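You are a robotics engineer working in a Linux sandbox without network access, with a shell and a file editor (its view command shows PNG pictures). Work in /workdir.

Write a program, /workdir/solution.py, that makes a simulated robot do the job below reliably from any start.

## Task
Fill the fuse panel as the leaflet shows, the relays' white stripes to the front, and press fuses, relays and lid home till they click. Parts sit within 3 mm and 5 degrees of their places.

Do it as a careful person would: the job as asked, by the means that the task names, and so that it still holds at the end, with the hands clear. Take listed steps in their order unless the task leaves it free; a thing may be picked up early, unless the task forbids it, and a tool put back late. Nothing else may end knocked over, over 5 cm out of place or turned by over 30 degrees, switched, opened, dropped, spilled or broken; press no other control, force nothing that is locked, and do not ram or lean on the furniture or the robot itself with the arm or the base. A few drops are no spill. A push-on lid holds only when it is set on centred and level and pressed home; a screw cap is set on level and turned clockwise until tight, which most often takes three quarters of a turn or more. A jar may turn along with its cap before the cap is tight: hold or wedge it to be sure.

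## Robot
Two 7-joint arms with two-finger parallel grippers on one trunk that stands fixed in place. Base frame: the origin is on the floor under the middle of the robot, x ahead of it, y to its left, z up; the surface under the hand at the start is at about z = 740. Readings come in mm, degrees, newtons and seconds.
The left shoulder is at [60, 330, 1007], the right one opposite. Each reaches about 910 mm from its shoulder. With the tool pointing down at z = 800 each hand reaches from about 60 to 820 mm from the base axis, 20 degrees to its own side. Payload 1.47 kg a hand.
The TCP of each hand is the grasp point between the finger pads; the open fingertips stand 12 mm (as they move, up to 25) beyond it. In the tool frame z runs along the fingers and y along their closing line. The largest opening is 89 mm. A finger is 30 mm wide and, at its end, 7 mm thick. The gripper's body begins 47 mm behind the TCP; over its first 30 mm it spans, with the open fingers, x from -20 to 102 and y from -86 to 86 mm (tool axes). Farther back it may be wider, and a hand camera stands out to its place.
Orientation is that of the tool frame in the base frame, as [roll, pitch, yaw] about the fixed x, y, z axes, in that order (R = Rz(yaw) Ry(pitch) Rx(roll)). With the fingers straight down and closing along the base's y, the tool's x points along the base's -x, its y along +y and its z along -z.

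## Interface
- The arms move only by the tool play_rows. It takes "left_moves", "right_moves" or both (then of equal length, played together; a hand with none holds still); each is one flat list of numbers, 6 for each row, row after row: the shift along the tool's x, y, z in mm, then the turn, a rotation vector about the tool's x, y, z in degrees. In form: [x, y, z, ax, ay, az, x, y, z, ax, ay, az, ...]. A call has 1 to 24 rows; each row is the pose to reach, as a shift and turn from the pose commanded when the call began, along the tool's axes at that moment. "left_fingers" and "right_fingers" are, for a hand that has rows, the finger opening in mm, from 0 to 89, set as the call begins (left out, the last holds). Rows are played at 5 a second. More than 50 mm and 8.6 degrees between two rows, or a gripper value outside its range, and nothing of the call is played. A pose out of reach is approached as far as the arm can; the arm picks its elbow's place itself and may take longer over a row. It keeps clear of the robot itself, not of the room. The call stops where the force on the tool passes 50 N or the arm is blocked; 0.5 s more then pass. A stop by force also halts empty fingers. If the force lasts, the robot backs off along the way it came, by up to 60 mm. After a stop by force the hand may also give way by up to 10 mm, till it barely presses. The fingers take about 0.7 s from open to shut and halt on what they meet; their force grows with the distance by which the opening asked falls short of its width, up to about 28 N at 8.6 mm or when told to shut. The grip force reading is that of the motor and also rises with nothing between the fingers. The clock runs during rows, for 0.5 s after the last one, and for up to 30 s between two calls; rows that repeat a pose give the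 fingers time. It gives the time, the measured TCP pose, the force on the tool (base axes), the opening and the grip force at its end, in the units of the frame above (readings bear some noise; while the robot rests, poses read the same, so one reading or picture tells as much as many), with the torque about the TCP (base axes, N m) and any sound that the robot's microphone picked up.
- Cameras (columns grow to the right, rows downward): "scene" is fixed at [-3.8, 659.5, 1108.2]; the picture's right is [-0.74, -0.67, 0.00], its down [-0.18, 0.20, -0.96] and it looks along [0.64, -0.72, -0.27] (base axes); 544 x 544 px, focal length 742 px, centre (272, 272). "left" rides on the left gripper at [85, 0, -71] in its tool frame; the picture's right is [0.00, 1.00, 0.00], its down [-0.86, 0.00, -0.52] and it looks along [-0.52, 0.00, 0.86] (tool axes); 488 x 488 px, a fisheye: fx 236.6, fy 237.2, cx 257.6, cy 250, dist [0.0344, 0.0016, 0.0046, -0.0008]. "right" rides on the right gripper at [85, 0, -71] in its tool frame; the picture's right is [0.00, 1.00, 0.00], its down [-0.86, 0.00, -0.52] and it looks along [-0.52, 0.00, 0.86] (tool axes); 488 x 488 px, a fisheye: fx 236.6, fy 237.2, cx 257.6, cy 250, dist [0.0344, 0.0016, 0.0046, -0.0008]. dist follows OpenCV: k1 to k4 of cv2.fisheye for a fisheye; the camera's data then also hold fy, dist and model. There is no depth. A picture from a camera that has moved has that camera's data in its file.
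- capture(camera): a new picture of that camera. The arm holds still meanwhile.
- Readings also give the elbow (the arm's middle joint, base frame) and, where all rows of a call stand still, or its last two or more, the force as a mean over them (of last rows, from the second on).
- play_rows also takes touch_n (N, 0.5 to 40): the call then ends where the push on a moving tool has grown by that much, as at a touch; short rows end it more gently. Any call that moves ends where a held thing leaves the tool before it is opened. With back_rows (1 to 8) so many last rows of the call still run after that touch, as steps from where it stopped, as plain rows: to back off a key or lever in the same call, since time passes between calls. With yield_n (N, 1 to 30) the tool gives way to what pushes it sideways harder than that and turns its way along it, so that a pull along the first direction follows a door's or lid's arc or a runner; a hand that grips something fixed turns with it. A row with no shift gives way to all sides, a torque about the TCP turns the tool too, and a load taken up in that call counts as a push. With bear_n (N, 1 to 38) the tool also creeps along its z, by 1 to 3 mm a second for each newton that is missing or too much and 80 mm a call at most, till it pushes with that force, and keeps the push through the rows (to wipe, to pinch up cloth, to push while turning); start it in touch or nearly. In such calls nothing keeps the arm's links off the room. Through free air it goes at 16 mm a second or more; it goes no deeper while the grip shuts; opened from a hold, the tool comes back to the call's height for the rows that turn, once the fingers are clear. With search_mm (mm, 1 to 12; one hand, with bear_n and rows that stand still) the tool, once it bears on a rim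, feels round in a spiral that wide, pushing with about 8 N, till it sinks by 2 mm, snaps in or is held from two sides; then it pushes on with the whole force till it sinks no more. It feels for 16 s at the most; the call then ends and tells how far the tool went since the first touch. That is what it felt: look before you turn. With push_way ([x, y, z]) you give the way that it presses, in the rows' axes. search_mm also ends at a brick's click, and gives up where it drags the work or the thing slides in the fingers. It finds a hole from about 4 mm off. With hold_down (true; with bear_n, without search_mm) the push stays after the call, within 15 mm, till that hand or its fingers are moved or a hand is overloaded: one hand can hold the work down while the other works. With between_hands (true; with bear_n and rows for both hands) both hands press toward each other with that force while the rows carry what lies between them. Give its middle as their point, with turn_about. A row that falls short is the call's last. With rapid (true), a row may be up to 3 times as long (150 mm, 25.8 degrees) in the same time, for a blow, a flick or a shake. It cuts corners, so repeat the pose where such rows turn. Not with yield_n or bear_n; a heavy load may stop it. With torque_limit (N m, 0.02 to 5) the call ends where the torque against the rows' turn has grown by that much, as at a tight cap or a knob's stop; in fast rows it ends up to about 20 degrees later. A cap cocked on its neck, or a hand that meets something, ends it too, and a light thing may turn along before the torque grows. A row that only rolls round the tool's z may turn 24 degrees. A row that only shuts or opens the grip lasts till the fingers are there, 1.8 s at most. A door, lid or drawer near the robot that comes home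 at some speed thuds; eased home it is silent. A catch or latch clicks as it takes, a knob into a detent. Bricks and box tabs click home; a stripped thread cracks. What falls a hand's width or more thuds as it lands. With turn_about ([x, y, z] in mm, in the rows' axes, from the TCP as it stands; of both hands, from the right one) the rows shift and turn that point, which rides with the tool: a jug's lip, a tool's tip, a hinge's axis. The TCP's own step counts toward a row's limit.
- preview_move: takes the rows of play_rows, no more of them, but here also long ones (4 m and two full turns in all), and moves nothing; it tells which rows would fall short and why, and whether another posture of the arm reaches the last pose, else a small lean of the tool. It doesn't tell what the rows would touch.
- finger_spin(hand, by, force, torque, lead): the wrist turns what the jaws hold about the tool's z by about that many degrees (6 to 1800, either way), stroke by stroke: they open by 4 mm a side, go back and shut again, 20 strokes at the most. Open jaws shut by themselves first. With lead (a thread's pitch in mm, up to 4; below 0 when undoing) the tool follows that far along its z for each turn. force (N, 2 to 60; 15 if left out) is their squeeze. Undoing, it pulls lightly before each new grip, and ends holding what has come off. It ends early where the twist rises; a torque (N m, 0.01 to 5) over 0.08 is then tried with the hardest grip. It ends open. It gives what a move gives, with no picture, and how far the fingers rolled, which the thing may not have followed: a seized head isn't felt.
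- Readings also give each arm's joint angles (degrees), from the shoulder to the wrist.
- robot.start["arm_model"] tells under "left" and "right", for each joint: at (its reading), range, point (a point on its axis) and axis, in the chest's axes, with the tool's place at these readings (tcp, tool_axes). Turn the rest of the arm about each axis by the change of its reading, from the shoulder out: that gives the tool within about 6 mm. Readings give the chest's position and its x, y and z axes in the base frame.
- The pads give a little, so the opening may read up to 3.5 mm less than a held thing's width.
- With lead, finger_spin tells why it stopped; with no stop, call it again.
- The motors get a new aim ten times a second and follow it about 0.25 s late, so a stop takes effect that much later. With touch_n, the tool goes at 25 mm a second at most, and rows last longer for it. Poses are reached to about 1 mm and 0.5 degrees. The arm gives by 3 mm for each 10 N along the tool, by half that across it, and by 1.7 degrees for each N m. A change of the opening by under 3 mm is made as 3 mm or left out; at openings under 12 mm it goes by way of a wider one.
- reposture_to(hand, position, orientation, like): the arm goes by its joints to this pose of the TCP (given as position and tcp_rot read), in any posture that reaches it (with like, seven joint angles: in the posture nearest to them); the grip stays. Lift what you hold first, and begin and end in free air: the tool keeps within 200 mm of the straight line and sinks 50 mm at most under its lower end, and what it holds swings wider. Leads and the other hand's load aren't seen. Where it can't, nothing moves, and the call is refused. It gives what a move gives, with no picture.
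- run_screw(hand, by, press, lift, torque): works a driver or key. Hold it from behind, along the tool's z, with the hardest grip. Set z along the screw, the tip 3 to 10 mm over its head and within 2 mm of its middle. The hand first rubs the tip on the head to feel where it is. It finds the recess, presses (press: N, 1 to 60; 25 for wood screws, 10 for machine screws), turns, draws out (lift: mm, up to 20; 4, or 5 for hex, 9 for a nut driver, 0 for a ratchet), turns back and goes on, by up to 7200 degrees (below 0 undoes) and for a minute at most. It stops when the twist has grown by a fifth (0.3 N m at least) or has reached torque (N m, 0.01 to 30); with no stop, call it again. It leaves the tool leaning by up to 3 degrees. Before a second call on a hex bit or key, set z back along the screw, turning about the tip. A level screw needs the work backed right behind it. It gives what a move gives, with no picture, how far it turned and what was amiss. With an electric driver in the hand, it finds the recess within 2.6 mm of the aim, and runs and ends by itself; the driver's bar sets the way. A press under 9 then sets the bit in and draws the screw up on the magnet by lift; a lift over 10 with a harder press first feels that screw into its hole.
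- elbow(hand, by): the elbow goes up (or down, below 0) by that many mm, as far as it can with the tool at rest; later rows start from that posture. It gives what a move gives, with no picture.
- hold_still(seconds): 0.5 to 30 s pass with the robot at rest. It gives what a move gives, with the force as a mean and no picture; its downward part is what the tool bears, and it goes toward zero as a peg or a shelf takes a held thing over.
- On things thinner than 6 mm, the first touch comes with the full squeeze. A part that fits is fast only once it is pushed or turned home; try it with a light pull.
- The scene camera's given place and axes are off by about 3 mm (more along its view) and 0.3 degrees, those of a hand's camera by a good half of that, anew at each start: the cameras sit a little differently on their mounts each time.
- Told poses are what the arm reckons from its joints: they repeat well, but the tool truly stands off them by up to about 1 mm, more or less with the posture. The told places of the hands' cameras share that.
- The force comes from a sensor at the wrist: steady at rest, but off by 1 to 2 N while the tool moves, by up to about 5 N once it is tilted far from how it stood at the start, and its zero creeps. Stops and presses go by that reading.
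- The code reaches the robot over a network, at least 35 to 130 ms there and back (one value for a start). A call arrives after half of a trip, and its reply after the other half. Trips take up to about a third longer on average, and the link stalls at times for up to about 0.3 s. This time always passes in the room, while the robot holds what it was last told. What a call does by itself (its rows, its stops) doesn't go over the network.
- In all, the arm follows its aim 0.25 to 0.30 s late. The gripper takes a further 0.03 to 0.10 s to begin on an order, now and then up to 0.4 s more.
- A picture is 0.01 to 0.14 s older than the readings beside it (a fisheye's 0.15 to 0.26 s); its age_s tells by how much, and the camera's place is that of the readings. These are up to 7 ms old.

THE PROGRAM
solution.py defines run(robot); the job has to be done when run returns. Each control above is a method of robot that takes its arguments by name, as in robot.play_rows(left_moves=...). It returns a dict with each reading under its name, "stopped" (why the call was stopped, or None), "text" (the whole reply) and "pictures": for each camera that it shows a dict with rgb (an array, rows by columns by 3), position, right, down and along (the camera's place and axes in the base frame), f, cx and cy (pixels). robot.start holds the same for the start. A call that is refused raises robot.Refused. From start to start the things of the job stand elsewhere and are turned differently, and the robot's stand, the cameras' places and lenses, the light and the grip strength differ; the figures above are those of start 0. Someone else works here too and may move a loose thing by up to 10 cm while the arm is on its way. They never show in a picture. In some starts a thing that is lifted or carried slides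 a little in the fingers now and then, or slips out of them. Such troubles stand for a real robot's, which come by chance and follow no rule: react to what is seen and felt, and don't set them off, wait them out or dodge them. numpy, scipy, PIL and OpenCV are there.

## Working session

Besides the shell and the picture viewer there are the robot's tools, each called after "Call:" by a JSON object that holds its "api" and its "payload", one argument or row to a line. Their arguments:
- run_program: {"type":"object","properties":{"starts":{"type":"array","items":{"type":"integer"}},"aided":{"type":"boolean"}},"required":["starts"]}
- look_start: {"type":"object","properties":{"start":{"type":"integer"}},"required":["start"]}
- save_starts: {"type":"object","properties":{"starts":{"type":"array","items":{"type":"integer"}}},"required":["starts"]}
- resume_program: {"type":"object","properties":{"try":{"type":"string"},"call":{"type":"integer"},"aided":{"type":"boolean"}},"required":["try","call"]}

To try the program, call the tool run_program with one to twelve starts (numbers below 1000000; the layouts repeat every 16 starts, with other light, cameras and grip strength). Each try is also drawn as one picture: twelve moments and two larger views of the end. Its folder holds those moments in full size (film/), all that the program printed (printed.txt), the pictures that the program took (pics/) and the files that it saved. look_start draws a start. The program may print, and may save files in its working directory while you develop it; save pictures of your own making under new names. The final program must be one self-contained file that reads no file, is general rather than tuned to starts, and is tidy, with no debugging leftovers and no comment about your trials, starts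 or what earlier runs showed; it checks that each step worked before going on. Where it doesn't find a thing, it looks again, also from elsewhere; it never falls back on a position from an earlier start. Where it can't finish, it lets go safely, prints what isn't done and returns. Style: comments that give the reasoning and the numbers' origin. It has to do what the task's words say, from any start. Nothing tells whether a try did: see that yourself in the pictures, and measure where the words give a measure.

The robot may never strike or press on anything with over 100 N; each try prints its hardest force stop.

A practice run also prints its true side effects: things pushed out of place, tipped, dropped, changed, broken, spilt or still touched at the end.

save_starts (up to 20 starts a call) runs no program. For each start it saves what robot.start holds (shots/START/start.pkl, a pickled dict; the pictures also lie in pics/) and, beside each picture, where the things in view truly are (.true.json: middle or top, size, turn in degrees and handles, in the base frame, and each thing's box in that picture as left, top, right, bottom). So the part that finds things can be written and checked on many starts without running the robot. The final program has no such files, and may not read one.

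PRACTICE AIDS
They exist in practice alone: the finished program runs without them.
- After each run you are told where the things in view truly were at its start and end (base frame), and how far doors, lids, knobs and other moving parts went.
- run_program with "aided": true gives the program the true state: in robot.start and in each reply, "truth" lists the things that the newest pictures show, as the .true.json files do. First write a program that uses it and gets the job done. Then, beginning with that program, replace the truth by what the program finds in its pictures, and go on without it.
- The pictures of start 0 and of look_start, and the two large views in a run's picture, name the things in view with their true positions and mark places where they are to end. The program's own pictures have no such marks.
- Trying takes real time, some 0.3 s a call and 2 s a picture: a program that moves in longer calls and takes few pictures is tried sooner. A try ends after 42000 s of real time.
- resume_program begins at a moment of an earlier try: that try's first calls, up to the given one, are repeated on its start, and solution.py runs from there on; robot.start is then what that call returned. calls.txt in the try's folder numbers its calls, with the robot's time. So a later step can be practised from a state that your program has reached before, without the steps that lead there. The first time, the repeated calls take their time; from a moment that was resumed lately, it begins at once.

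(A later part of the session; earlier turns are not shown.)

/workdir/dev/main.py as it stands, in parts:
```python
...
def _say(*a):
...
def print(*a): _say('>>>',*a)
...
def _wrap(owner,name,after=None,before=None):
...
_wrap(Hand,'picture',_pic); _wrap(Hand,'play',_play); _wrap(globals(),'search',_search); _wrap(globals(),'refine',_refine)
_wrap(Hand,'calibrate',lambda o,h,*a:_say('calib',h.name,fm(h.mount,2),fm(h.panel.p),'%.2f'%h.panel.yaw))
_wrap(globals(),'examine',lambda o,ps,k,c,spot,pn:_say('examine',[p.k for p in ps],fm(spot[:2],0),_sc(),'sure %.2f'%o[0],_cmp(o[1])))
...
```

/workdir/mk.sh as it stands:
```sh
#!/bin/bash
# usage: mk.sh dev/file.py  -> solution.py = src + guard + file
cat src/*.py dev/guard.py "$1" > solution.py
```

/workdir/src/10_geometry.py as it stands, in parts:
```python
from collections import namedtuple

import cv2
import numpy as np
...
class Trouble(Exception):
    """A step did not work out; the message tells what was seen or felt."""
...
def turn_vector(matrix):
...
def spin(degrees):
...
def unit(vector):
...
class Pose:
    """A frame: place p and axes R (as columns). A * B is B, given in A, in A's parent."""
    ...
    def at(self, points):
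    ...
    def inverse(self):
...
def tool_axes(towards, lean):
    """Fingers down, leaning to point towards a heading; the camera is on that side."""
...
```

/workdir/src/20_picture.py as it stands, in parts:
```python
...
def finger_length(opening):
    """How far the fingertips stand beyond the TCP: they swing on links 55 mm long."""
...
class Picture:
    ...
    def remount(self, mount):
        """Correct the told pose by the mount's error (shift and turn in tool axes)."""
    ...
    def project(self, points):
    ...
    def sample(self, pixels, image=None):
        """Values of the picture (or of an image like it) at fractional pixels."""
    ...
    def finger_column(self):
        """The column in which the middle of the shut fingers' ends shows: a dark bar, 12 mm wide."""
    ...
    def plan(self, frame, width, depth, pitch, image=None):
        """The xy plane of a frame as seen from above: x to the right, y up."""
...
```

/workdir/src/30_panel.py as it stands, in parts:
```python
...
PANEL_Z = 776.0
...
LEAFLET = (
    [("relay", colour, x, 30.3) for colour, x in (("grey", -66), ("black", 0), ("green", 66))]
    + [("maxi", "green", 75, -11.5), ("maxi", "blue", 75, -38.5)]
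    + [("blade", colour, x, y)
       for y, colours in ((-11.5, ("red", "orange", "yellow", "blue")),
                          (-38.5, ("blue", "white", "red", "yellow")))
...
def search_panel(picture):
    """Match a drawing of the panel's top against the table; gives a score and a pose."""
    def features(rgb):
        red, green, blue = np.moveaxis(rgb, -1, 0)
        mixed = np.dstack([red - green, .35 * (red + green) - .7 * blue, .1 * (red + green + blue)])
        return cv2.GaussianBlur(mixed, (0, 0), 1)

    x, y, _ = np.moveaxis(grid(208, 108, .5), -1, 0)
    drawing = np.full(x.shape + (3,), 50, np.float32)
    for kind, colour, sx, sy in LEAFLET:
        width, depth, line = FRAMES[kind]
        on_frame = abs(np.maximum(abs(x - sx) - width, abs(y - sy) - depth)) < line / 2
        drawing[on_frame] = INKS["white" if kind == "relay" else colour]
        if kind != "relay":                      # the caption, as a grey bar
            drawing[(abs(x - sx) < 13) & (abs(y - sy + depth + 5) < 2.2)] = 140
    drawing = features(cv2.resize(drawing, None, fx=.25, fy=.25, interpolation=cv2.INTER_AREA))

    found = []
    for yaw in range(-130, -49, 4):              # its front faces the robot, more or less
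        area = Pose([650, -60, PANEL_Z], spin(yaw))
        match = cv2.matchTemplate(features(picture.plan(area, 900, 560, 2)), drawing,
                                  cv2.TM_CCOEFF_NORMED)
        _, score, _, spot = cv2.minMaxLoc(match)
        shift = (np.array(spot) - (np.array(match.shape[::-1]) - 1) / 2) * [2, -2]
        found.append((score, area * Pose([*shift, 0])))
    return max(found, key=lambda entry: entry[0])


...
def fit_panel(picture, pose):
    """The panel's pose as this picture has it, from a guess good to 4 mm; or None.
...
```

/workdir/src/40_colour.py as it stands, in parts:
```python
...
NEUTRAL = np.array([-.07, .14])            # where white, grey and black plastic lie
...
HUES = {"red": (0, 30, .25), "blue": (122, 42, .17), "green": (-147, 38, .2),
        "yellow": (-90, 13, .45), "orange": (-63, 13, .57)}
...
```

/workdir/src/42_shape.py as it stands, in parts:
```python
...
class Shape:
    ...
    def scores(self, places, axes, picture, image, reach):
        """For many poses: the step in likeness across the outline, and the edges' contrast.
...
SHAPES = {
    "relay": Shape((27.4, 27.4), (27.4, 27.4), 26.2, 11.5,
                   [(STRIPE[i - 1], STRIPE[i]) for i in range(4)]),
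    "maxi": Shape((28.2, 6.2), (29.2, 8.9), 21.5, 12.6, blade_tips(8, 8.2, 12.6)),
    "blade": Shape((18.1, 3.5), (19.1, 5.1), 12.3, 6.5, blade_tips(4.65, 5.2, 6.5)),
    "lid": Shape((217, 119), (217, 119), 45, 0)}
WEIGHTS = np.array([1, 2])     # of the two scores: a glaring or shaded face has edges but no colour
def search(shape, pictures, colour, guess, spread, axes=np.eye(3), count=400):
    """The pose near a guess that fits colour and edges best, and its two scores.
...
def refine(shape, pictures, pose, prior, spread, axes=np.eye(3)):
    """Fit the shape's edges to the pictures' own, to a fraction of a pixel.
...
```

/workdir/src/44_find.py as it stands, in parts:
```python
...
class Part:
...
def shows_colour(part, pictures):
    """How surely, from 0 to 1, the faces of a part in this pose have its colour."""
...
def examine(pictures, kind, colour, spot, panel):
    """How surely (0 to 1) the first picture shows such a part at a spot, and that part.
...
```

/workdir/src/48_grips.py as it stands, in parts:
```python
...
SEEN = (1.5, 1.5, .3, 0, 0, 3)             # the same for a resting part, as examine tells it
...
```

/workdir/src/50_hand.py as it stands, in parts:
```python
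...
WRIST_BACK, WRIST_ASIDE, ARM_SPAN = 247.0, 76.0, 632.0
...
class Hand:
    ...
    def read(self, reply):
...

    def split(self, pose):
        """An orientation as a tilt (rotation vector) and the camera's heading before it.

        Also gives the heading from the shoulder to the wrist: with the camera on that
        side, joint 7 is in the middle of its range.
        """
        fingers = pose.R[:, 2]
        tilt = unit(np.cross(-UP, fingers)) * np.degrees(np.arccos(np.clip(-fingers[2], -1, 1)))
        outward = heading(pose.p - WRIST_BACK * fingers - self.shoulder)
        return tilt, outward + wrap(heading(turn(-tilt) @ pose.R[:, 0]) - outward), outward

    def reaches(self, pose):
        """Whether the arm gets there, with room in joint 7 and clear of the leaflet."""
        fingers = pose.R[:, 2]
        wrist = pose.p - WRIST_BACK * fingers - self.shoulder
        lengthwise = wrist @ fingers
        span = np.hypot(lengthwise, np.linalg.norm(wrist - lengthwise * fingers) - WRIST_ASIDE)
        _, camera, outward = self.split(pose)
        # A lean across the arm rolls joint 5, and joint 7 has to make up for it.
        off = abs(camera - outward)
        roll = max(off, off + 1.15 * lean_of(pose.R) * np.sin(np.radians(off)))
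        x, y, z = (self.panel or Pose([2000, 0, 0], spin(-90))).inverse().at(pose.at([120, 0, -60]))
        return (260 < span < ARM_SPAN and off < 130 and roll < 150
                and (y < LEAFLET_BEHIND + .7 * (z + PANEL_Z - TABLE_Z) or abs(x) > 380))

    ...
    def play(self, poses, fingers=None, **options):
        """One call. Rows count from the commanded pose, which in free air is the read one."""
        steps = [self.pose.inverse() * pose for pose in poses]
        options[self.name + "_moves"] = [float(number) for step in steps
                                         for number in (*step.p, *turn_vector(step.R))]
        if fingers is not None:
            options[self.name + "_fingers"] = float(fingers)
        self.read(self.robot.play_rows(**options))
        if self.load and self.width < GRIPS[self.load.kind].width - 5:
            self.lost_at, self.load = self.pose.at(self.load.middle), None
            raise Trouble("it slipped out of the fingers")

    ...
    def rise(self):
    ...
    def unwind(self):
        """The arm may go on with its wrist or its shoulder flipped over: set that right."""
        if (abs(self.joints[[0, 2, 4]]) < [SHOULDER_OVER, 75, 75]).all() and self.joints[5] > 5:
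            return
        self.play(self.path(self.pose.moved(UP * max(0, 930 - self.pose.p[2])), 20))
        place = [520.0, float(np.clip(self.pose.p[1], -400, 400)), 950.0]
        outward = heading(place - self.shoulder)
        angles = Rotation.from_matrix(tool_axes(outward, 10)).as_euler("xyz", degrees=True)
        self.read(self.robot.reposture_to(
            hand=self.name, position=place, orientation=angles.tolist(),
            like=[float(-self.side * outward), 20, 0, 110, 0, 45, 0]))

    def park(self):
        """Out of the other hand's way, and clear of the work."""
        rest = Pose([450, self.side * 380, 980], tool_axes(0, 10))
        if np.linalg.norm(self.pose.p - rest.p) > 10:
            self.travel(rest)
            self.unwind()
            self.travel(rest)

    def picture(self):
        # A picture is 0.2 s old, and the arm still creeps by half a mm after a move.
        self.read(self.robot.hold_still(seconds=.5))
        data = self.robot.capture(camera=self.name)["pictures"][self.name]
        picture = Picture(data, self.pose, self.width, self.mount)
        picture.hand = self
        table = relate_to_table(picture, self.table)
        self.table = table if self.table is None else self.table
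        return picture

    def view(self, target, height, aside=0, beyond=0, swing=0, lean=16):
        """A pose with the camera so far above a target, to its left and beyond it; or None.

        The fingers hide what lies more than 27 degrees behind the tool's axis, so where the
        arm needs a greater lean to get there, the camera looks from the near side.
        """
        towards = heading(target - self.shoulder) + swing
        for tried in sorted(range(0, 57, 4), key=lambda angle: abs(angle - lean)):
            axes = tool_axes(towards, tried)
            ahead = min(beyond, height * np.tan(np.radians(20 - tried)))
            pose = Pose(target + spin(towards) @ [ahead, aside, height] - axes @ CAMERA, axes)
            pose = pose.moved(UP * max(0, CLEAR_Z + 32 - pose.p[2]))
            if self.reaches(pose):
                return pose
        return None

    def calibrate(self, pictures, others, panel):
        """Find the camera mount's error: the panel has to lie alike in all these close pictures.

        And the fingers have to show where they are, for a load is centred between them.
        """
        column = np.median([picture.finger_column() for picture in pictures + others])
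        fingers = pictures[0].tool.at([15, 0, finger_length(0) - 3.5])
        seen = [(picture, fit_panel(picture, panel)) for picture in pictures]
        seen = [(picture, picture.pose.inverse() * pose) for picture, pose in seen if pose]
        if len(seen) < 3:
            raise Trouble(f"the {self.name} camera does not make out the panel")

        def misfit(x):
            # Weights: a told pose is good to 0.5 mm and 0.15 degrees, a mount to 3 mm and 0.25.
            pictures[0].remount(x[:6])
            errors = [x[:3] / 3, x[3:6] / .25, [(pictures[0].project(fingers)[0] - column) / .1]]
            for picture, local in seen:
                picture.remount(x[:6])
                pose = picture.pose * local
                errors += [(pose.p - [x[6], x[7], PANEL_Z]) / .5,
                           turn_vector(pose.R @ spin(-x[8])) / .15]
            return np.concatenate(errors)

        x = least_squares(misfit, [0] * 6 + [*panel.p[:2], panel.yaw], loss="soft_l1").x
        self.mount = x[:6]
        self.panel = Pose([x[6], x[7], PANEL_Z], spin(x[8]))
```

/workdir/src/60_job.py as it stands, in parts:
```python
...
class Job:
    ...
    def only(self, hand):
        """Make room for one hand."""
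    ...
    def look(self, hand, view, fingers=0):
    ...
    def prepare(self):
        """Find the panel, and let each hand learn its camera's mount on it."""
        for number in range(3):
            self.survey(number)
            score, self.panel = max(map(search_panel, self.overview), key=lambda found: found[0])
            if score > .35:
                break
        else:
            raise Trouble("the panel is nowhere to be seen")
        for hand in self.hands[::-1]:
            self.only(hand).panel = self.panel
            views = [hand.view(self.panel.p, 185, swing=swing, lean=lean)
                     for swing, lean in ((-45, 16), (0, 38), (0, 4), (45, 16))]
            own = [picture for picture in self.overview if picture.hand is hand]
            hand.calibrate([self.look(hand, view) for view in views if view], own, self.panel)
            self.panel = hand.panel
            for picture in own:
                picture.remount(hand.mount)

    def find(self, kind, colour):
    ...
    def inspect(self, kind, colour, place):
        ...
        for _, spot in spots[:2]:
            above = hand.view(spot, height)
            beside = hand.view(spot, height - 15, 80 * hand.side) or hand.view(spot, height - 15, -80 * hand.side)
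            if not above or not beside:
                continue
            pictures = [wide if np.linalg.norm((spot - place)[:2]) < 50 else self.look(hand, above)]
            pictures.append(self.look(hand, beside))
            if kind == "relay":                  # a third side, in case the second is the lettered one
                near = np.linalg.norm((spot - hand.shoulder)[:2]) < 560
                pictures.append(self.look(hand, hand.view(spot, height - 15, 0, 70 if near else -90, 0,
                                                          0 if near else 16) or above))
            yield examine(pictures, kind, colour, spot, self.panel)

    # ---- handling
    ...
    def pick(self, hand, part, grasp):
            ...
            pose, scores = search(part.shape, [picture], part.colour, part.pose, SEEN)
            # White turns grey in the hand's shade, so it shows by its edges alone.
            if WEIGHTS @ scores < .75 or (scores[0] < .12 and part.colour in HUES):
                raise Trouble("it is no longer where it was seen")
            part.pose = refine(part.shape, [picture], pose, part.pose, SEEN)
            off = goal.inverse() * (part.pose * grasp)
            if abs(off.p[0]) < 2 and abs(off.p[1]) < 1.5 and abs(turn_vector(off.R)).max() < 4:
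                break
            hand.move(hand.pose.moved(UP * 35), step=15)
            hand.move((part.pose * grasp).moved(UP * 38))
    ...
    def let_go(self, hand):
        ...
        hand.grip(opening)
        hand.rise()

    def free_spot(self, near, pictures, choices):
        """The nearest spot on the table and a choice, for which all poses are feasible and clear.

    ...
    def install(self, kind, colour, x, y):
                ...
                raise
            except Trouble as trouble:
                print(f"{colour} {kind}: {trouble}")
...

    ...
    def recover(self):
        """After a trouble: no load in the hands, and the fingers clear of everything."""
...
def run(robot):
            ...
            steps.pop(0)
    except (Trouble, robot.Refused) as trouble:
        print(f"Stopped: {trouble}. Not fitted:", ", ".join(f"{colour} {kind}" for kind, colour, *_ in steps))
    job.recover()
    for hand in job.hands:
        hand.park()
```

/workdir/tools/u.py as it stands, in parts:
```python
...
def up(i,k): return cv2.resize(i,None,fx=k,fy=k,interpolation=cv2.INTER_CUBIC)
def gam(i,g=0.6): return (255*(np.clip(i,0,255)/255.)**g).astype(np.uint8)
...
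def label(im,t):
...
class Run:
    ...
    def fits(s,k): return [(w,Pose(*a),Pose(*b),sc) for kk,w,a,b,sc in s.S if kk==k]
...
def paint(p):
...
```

```bash
cd /workdir && cat > /tmp/p4.py <<'EOF'
exec(open('/workdir/tools/u.py').read())
R=Run('034_start4'); P=[R[k] for k in range(len(R.E))]
for p in P[:4]:
    s,pn=search_panel(p); print(p.k,'%.2f'%s,pn.p,pn.yaw)
s,pn=max(map(search_panel,P[:4]),key=lambda f:f[0])
ims=[]
for p in P:
    f=fit_panel(p,pn); im=gam(p.rgb)
    for k,c,x,y in LEAFLET: cv2.circle(im,tuple(int(v) for v in p.project(pn.at([x,y,0]))),2,(255,0,255),-1)
    ims.append(label(cv2.resize(im,(400,400)),'%d %s'%(p.k,f and f.p.round(1))))
cv2.imwrite('/workdir/view/m.png',np.vstack([np.hstack(ims[:4]),np.hstack(ims[4:8])])[...,::-1])
EOF
python3 /tmp/p4.py
```

```text
Traceback (most recent call last):
  File "/tmp/p4.py", line 2, in <module>
    R=Run('034_start4'); P=[R[k] for k in range(len(R.E))]
  File "<string>", line 37, in __init__
  File "<string>", line 31, in _all
FileNotFoundError: [Errno 2] No such file or directory: '/workdir/runs/034_start4/S.pkl'
```

View /workdir/view/m.png

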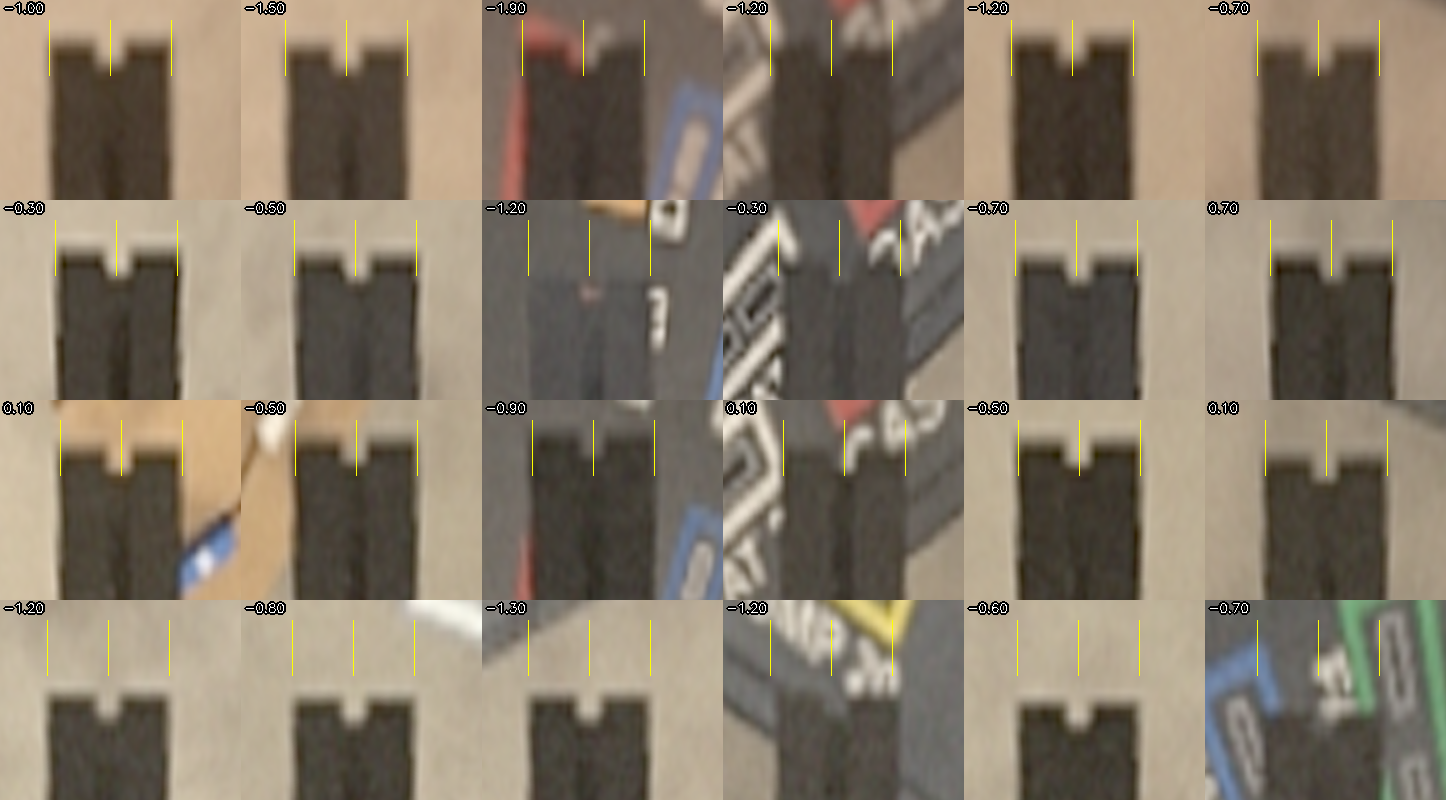

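```bash
cd /workdir && touch runs/034_start4/S.pkl && python3 /tmp/p4.py
```

```text
0 0.98 [893.99 109.69 776.  ] -98.00000000000001
1 0.88 [692. -28. 776.] -89.99999999999999
2 0.87 [690. -28. 776.] -89.99999999999999
3 0.89 [690. -28. 776.] -89.99999999999999
```

View /workdir/view/m.png

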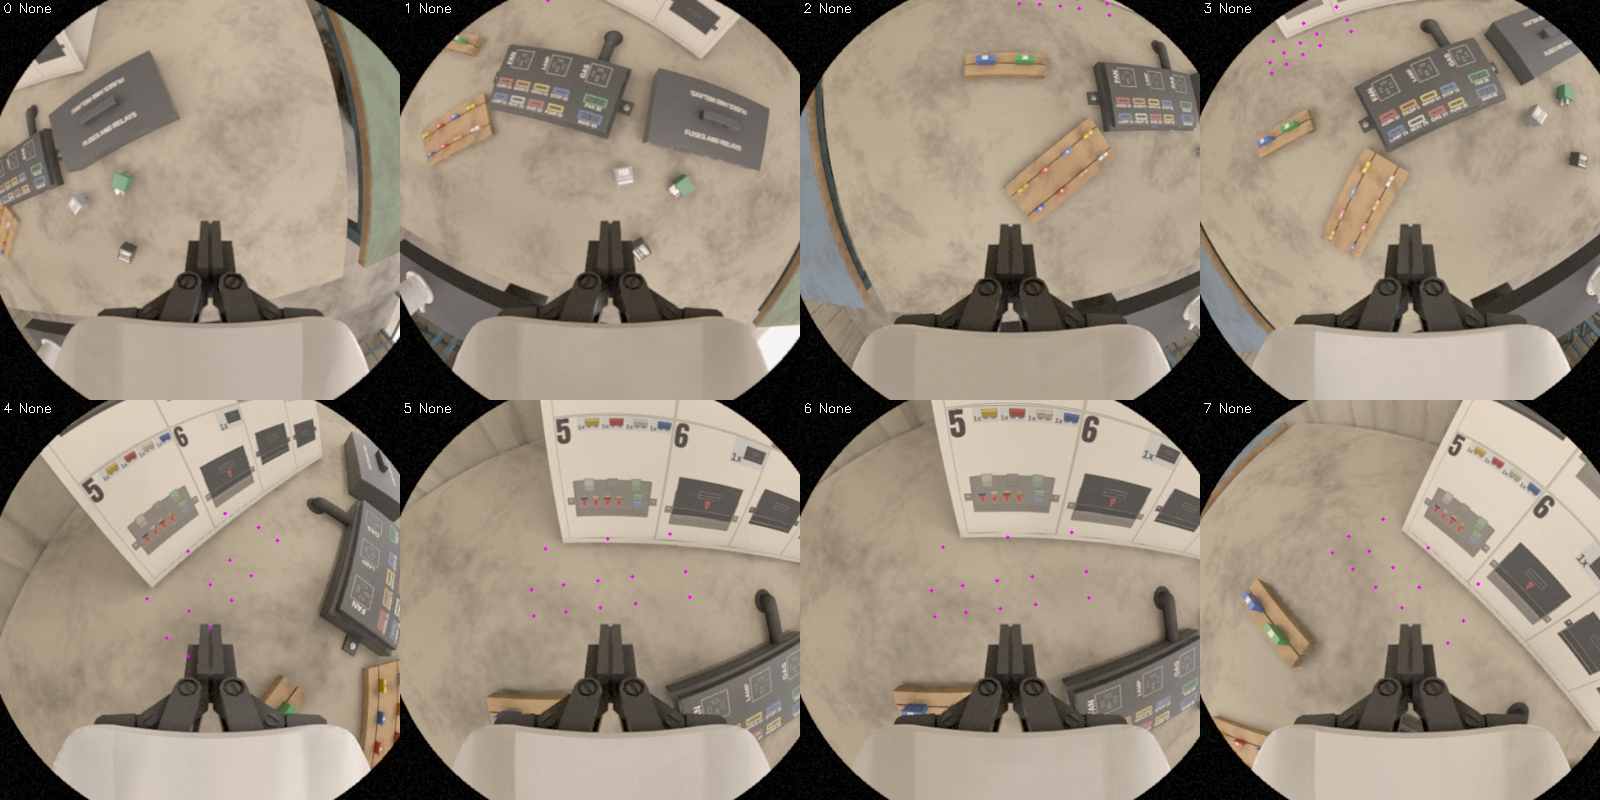

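```bash
cd /workdir && cat > /tmp/o.py <<'EOF'
exec(open('/workdir/tools/u.py').read())
R=Run('034_start7'); ims=[]; ims2=[]
pose=Pose([474,224.3,754],spin(-104))
for k in (57,58,62,69):
    p=R[k]; r=40
    c=np.clip(p.project(pose.at(SHAPES['blade'].middle)).round().astype(int),r,488-r)
    ims.append(label(gam(up(p.rgb[c[1]-r:c[1]+r,c[0]-r:c[0]+r],5),.75),'#%d'%k))
    ims2.append(up(paint(p)[c[1]-r:c[1]+r,c[0]-r:c[0]+r],5))
    v=p.sample(p.project(pose.at(SHAPES['blade'].patches)),p.colours); t=v[...,:2]-NEUTRAL
    face=np.einsum('fpk,fk->fp',unit(p.pose.p-pose.at(SHAPES['blade'].patches)),SHAPES['blade'].normals@pose.R.T)
    for f in range(6):
        if face[f].mean()>.15: print(k,f,'sat',np.linalg.norm(t[f],axis=-1),'hue',np.degrees(np.arctan2(t[f,:,1],t[f,:,0])).round(),'light',v[f,:,2])
    w=p.sample(p.project(pose.at([[0,12,0],[0,-12,0],[22,10,0]])),p.colours); t=w[:,:2]-NEUTRAL; print('   wood sat',np.linalg.norm(t,axis=-1),'hue',np.degrees(np.arctan2(t[:,1],t[:,0])).round(),w[:,2], 'table',p.e['table'])
    print('   search',search(SHAPES['blade'],[p],'orange',pose,SEEN)[1])
cv2.imwrite('/workdir/view/m.png',np.vstack([np.hstack(ims),np.hstack(ims2)])[...,::-1])
EOF
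python3 /tmp/o.py
```

```text
57 5 sat [0.58 0.69 0.69 0.59] hue [-57. -60. -60. -57.] light [ 0.08  0.04 -0.08 -0.06]
   wood sat [0.43 0.43 0.42] hue [-56. -56. -56.] [-0.07 -0.02 -0.05] table [ 0.14 -0.23  5.06]
   search [0.4  0.45]
58 3 sat [0.61 0.91 0.78 0.62] hue [-53. -59. -58. -55.] light [-0.57 -0.76 -0.37 -0.36]
58 5 sat [0.44 0.35 0.4  0.44] hue [-57. -57. -54. -54.] light [ 0.14  0.19  0.04 -0.01]
   wood sat [0.42 0.42 0.41] hue [-56. -57. -56.] [-0.08 -0.04 -0.04] table [ 0.14 -0.23  5.06]
   search [0.13 0.65]
62 2 sat [1.18 1.16 1.32 1.37] hue [-62. -61. -62. -64.] light [-1.79 -1.8  -1.68 -1.66]
62 5 sat [0.38 0.43 0.57 0.48] hue [-43. -43. -47. -43.] light [-0.76 -0.9  -1.17 -1.08]
   wood sat [0.53 0.38 0.24] hue [-54. -48. -52.] [-1.02 -0.71 -1.44] table [ 0.14 -0.23  5.06]
   search [0.1  0.96]
69 2 sat [1.04 1.07 1.24 1.29] hue [-58. -58. -61. -62.] light [-1.82 -1.83 -1.69 -1.7 ]
69 5 sat [0.4  0.44 0.62 0.57] hue [-42. -45. -50. -48.] light [-0.79 -0.9  -1.19 -1.1 ]
   wood sat [0.53 0.4  0.24] hue [-56. -47. -51.] [-1.02 -0.77 -1.47] table [ 0.14 -0.23  5.06]
   search [0.15 0.95]
```

View /workdir/view/m.png

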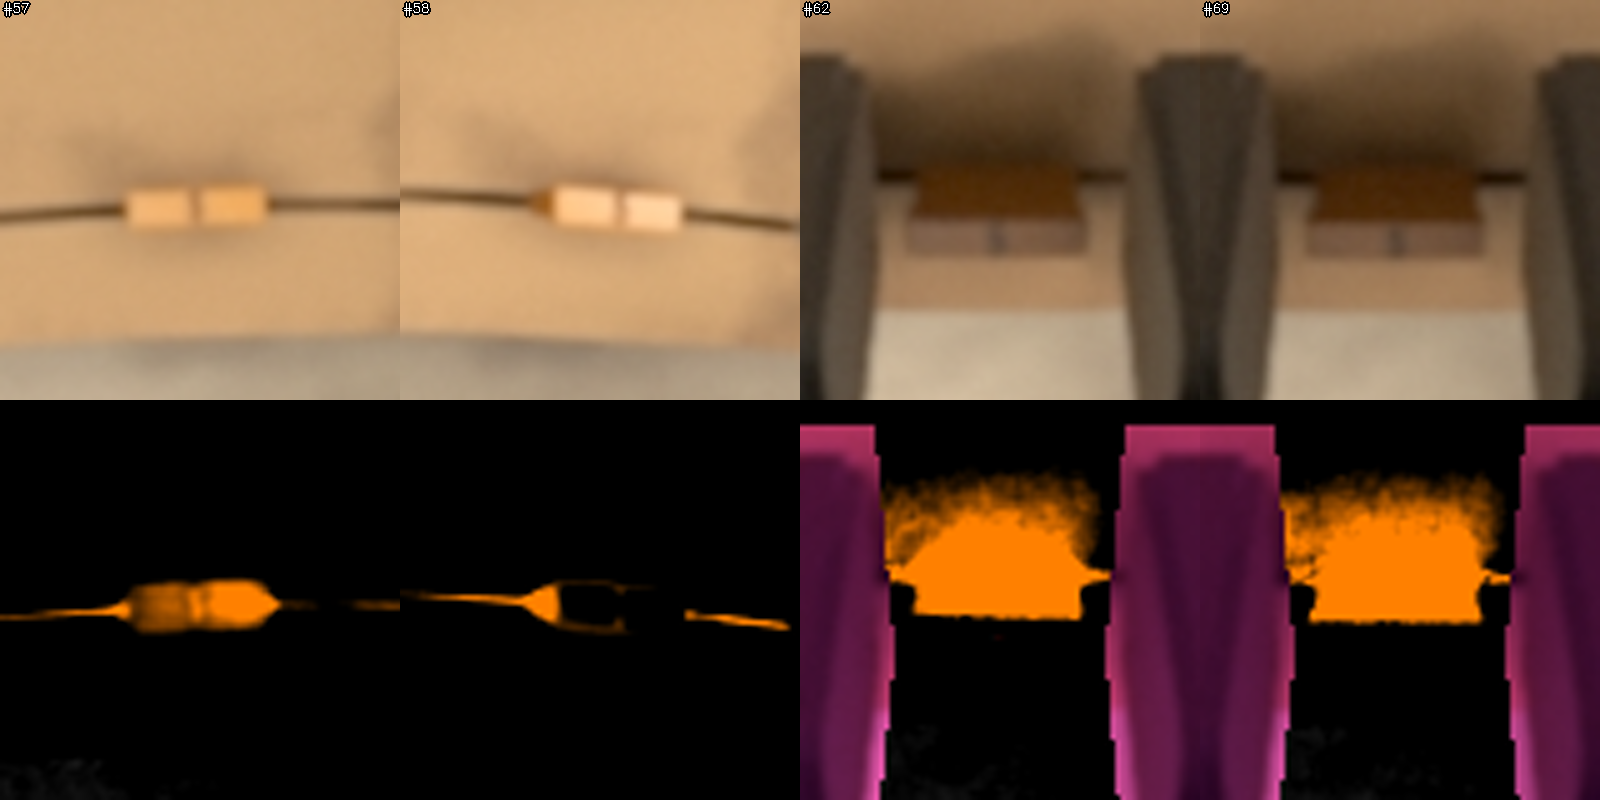

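```bash
cd /workdir && python3 - <<'EOF'
def sub(f,a,b):
    s=open(f).read(); assert s.count(a)==1,(f,a,s.count(a)); open(f,'w').write(s.replace(a,b))
sub('src/30_panel.py','''        match = cv2.matchTemplate(features(picture.plan(area, 900, 560, 2)), drawing,
                                  cv2.TM_CCOEFF_NORMED)
''','''        plan = features(picture.plan(area, 900, 560, 2))
        plan[::2, ::2] += 2                      # else a blank area may match by rounding errors
        match = cv2.matchTemplate(plan, drawing, cv2.TM_CCOEFF_NORMED)
''')
sub('src/60_job.py','''            if score > .35:
                break
        else:
            raise Trouble("the panel is nowhere to be seen")
        for hand in self.hands[::-1]:
            self.only(hand).panel = self.panel
            views = [hand.view(self.panel.p, 185, swing=swing, lean=lean)
                     for swing, lean in ((-45, 16), (0, 38), (0, 4), (45, 16))]
            own = [picture for picture in self.overview if picture.hand is hand]
            hand.calibrate([self.look(hand, view) for view in views if view], own, self.panel)
            self.panel = hand.panel
            for picture in own:
                picture.remount(hand.mount)
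''','''            if score > .35 and all(self.calibrate(hand) for hand in self.hands[::-1]):
                return
        raise Trouble("the panel is nowhere to be seen")

    def calibrate(self, hand):
        self.only(hand).panel = self.panel
        views = [hand.view(self.panel.p, 185, swing=swing, lean=lean)
                 for swing, lean in ((-45, 16), (0, 38), (0, 4), (45, 16))]
        far = [picture for picture in self.overview if picture.hand is hand]
        done = hand.calibrate([self.look(hand, view) for view in views if view], far)
        self.panel = hand.panel
        return done
''')
s=open('src/50_hand.py').read()
s=s[:s.index('    def calibrate(')]+'''    def calibrate(self, close, far):
        """Find the camera mount's error and the panel's pose; tells whether that worked.

        The panel has to lie alike in all the close pictures. And the fingers have to show
        where they are, for a load is centred between them.
        """
        seen = [(picture, fit_panel(picture, self.panel)) for picture in close]
        seen = [(picture, picture.pose.inverse() * pose) for picture, pose in seen if pose]
        if len(seen) < 3:
            return False
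        column = np.median([picture.finger_column() for picture in close + far])

        def misfit(x):
            # Weights: a mount is good to 3 mm and 0.25 degrees, a told pose to 0.5 and 0.15.
            errors = [x[:3] / 3, x[3:6] / .25]
            for picture, local in seen:
                picture.remount(x[:6])
                pose = picture.pose * local
                fingers = picture.project(picture.tool.at([15, 0, finger_length(0) - 3.5]))
                errors += [(pose.p - [x[6], x[7], PANEL_Z]) / .5,
                           turn_vector(pose.R @ spin(-x[8])) / .15, [(fingers[0] - column) / .3]]
            return np.concatenate(errors)

        x = least_squares(misfit, [0] * 6 + [*self.panel.p[:2], self.panel.yaw], loss="soft_l1").x
        self.mount, self.panel = x[:6], Pose([x[6], x[7], PANEL_Z], spin(x[8]))
        for picture in far:
            picture.remount(self.mount)
        return True
'''
open('src/50_hand.py','w').write(s)
sub('src/50_hand.py','''        rest = Pose([450, self.side * 380, 980], tool_axes(0, 10))
''','''        rest = Pose([420, self.side * 570, 1000], tool_axes(self.side * 35, 10))
''')
sub('src/50_hand.py','''        """Whether the arm gets there, with room in joint 7 and clear of the leaflet."""''','''        """Whether the arm gets there, with room in joint 7, clear of leaflet and parked hand."""''')
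sub('src/50_hand.py','''        return (260 < span < ARM_SPAN and off < 130 and roll < 150
''','''        return (260 < span < ARM_SPAN and off < 130 and roll < 150 and self.side * pose.p[1] > -330
''')
sub('src/50_hand.py','''        for tried in sorted(range(0, 57, 4), key=lambda angle: abs(angle - lean)):
            axes = tool_axes(towards, tried)
            ahead = min(beyond, height * np.tan(np.radians(20 - tried)))
''','''        leans = sorted(range(0, 57, 4), key=lambda angle: abs(angle - lean))
        for further, tried in product((0, 35, 70), leans):       # further: if it is too near the shoulder
            axes = tool_axes(towards, tried)
            ahead = min(beyond + further, height * np.tan(np.radians(20 - tried)))
''')
sub('src/10_geometry.py','''from collections import namedtuple
''','''from collections import namedtuple
from itertools import product
''')
sub('src/60_job.py','''            above = hand.view(spot, height)
            beside = hand.view(spot, height - 15, 80 * hand.side) or hand.view(spot, height - 15, -80 * hand.side)
            if not above or not beside:
                continue
            pictures = [wide if np.linalg.norm((spot - place)[:2]) < 50 else self.look(hand, above)]
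            pictures.append(self.look(hand, beside))
            if kind == "relay":                  # a third side, in case the second is the lettered one
                near = np.linalg.norm((spot - hand.shoulder)[:2]) < 560
                pictures.append(self.look(hand, hand.view(spot, height - 15, 0, 70 if near else -90, 0,
                                                          0 if near else 16) or above))
            yield examine(pictures, kind, colour, spot, self.panel)
''','''            # A top may glare and a side be lettered, so look at it from two sides too.
            above, low = hand.view(spot, height), height - 15
            beside = hand.view(spot, low, 80 * hand.side) or hand.view(spot, low, -80 * hand.side)
            near = np.linalg.norm((spot - hand.shoulder)[:2]) < 560
            lengthwise = hand.view(spot, low, beyond=70, lean=0) if near else hand.view(spot, low, beyond=-90)
            if above and beside:
                first = wide if np.linalg.norm((spot - place)[:2]) < 50 else self.look(hand, above)
                pictures = [first] + [self.look(hand, view) for view in (beside, lengthwise) if view]
                yield examine(pictures, kind, colour, spot, self.panel)
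''')
sub('src/60_job.py','''            # White turns grey in the hand's shade, so it shows by its edges alone.
            if WEIGHTS @ scores < .75 or (scores[0] < .12 and part.colour in HUES):
                raise Trouble("it is no longer where it was seen")
            part.pose = refine(part.shape, [picture], pose, part.pose, SEEN)
''','''            part.pose = refine(part.shape, [picture], pose, part.pose, SEEN)
            # White turns grey in the hand's shade, so it shows by its edges alone.
            if WEIGHTS @ scores < .75 or part.colour in HUES and not shows_colour(part, [picture]):
                raise Trouble("it is no longer where it was seen")
''')
sub('dev/main.py',"""_wrap(Hand,'calibrate',lambda o,h,*a:_say('calib',h.name,""","""_wrap(Hand,'calibrate',lambda o,h,*a:_say('calib',o,h.name,""")
EOF
cat > /tmp/cal.py <<'EOF'
exec(open('/workdir/tools/u.py').read())
class H: name='x'
for n in sys.argv[1:]:
    R=Run(n)
    for hand in ('left','right'):
        ks=[k for k,e in enumerate(R.E) if e['hand']==hand and not e['step']]; P=[R[k] for k in ks]; h=H()
        h.panel=Pose(*[e for e in R.E if e['step']][0]['panel']); cols=np.array([p.finger_column() for p in P])
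        Hand.calibrate(h,P[2:],P[:2]); print(n,hand,h.mount,h.panel.p[:2],'%.2f'%h.panel.yaw,cols-np.median(cols),['%.2f'%search_panel(p)[0] for p in P[:2]])
EOF
python3 /tmp/cal.py 034_start1 034_start2 034_start7; grep -h calib runs/034_start[127]/trace.txt; python3 /tmp/p4.py
cat > /tmp/sc.py <<'EOF'
exec(open('/workdir/tools/u.py').read())
bad=[];n0=0
for n in sys.argv[1:]:
    R=Run(n)
    for k in R.ks('pick'):
        kind,colour=R.E[k]['step'][:2]
        if colour not in HUES: continue
        p=R[k]; F=R.fits(k); pose=[f for f in F if f[0]=='refine'] or F; n0+=1
        if not shows_colour(Part(kind,colour,pose[0][2]),[p]): bad.append((n[4:],k,colour,kind,round(F[0][3],1)))
print(n0,bad)
EOF
python3 /tmp/sc.py $(ls runs/03[2-4]*/P.pkl | cut -d/ -f2)
```

```text
034_start1 left [ 0.99  0.02  0.81 -0.14 -0.36 -0.18] [689.24 -80.23] -90.03 [-0.04 -0.03 -0.17  0.24  0.04  0.03] ['0.62', '0.86']
034_start1 right [ 0.55  1.85  0.45  0.01 -0.11  0.2 ] [689.3  -79.41] -89.99 [-0.1  -0.01  0.01  0.36 -0.09  0.14] ['0.81', '0.86']
034_start2 left [-1.7   0.97 -0.65 -0.24 -0.2  -0.41] [ 639.66 -179.24] -89.93 [-0.06  0.13  2.47 -0.01  0.01 -0.14] ['0.31', '0.81']
034_start2 right [ 1.06  0.58  1.91  0.07 -0.43 -0.01] [ 640.13 -180.73] -90.18 [ 0.05  0.1  -0.12 -0.25 -0.05  2.84] ['0.80', '0.85']
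034_start7 left [-0.84  0.11  0.56  0.06  0.01  0.1 ] [639.22 -29.44] -89.95 [-0.05  0.02  0.18 -0.02 -0.05  0.17] ['0.83', '0.84']
034_start7 right [-1.9   0.86  1.3   0.16 -0.13  0.1 ] [639.21 -29.99] -89.97 [-0.   -0.19 -0.06  0.01  0.19  0.  ] ['0.74', '0.84']
[31 45s] calib left 0.99 -0.03 0.81 -0.14 -0.36 -0.17 689.3 -80.2 776.0 -90.04
[46 64s] calib right 0.55 1.85 0.45 0.01 -0.11 0.19 689.3 -79.4 776.0 -89.99
[31 44s] calib left -1.70 1.01 -0.64 -0.24 -0.20 -0.42 639.6 -179.3 776.0 -89.92
[46 63s] calib right 1.07 0.64 1.91 0.08 -0.43 -0.02 640.1 -180.8 776.0 -90.17
[31 44s] calib left -0.84 0.11 0.56 0.06 0.01 0.10 639.2 -29.4 776.0 -89.95
[46 64s] calib right -1.90 0.74 1.30 0.15 -0.13 0.11 639.2 -29.9 776.0 -89.98
0 0.65 [694. -32. 776.] -89.99999999999999
1 0.87 [692. -28. 776.] -89.99999999999999
2 0.86 [690. -28. 776.] -89.99999999999999
3 0.88 [690. -28. 776.] -89.99999999999999
103 []
```

```bash
cd /workdir && python3 - <<'EOF'
def sub(f,a,b):
    s=open(f).read(); assert s.count(a)==1,(f,a,s.count(a)); open(f,'w').write(s.replace(a,b))
sub('src/60_job.py','''    job.recover()
    for hand in job.hands:
        hand.park()
''','''    job.recover()
''')
sub('src/60_job.py','''                    hand.rise()
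                    hand.unwind()
                    break
                except (Trouble, hand.robot.Refused) as trouble:''','''                    hand.park()
                    break
                except Trouble as trouble:''')
sub('src/60_job.py','''    except (Trouble, robot.Refused) as trouble:''','''    except Trouble as trouble:''')
sub('src/50_hand.py','''    def split(self, pose):''','''    def call(self, control, **arguments):
        try:
            self.read(getattr(self.robot, control)(**arguments))
        except self.robot.Refused as refusal:
            raise Trouble(f"the robot refused: {refusal}") from refusal

    def split(self, pose):''')
sub('src/50_hand.py','''self.read(self.robot.play_rows(**options))''','''self.call("play_rows", **options)''')
sub('src/50_hand.py','''self.read(self.robot.hold_still(seconds=.5))''','''self.call("hold_still", seconds=.5)''')
sub('src/50_hand.py','''        self.read(self.robot.reposture_to(
            hand=self.name, position=place, orientation=angles.tolist(),
            like=[float(-self.side * outward), 20, 0, 110, 0, 45, 0]))
''','''        try:
            self.call("reposture_to", hand=self.name, position=place, orientation=angles.tolist(),
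                      like=[float(-self.side * outward), 20, 0, 110, 0, 45, 0])
        except Trouble as trouble:               # a flipped arm still gets to most poses
            print(f"The {self.name} arm stays as it is: {trouble}")
''')
EOF
./mk.sh dev/main.py; python3 -c "import ast;ast.parse(open('/workdir/solution.py').read())"; rm -f runs/0[012]*/P.pkl; df -h /workdir | tail -1
```

```text
/dev/vda        252G  3.5G   78G   5% /
```

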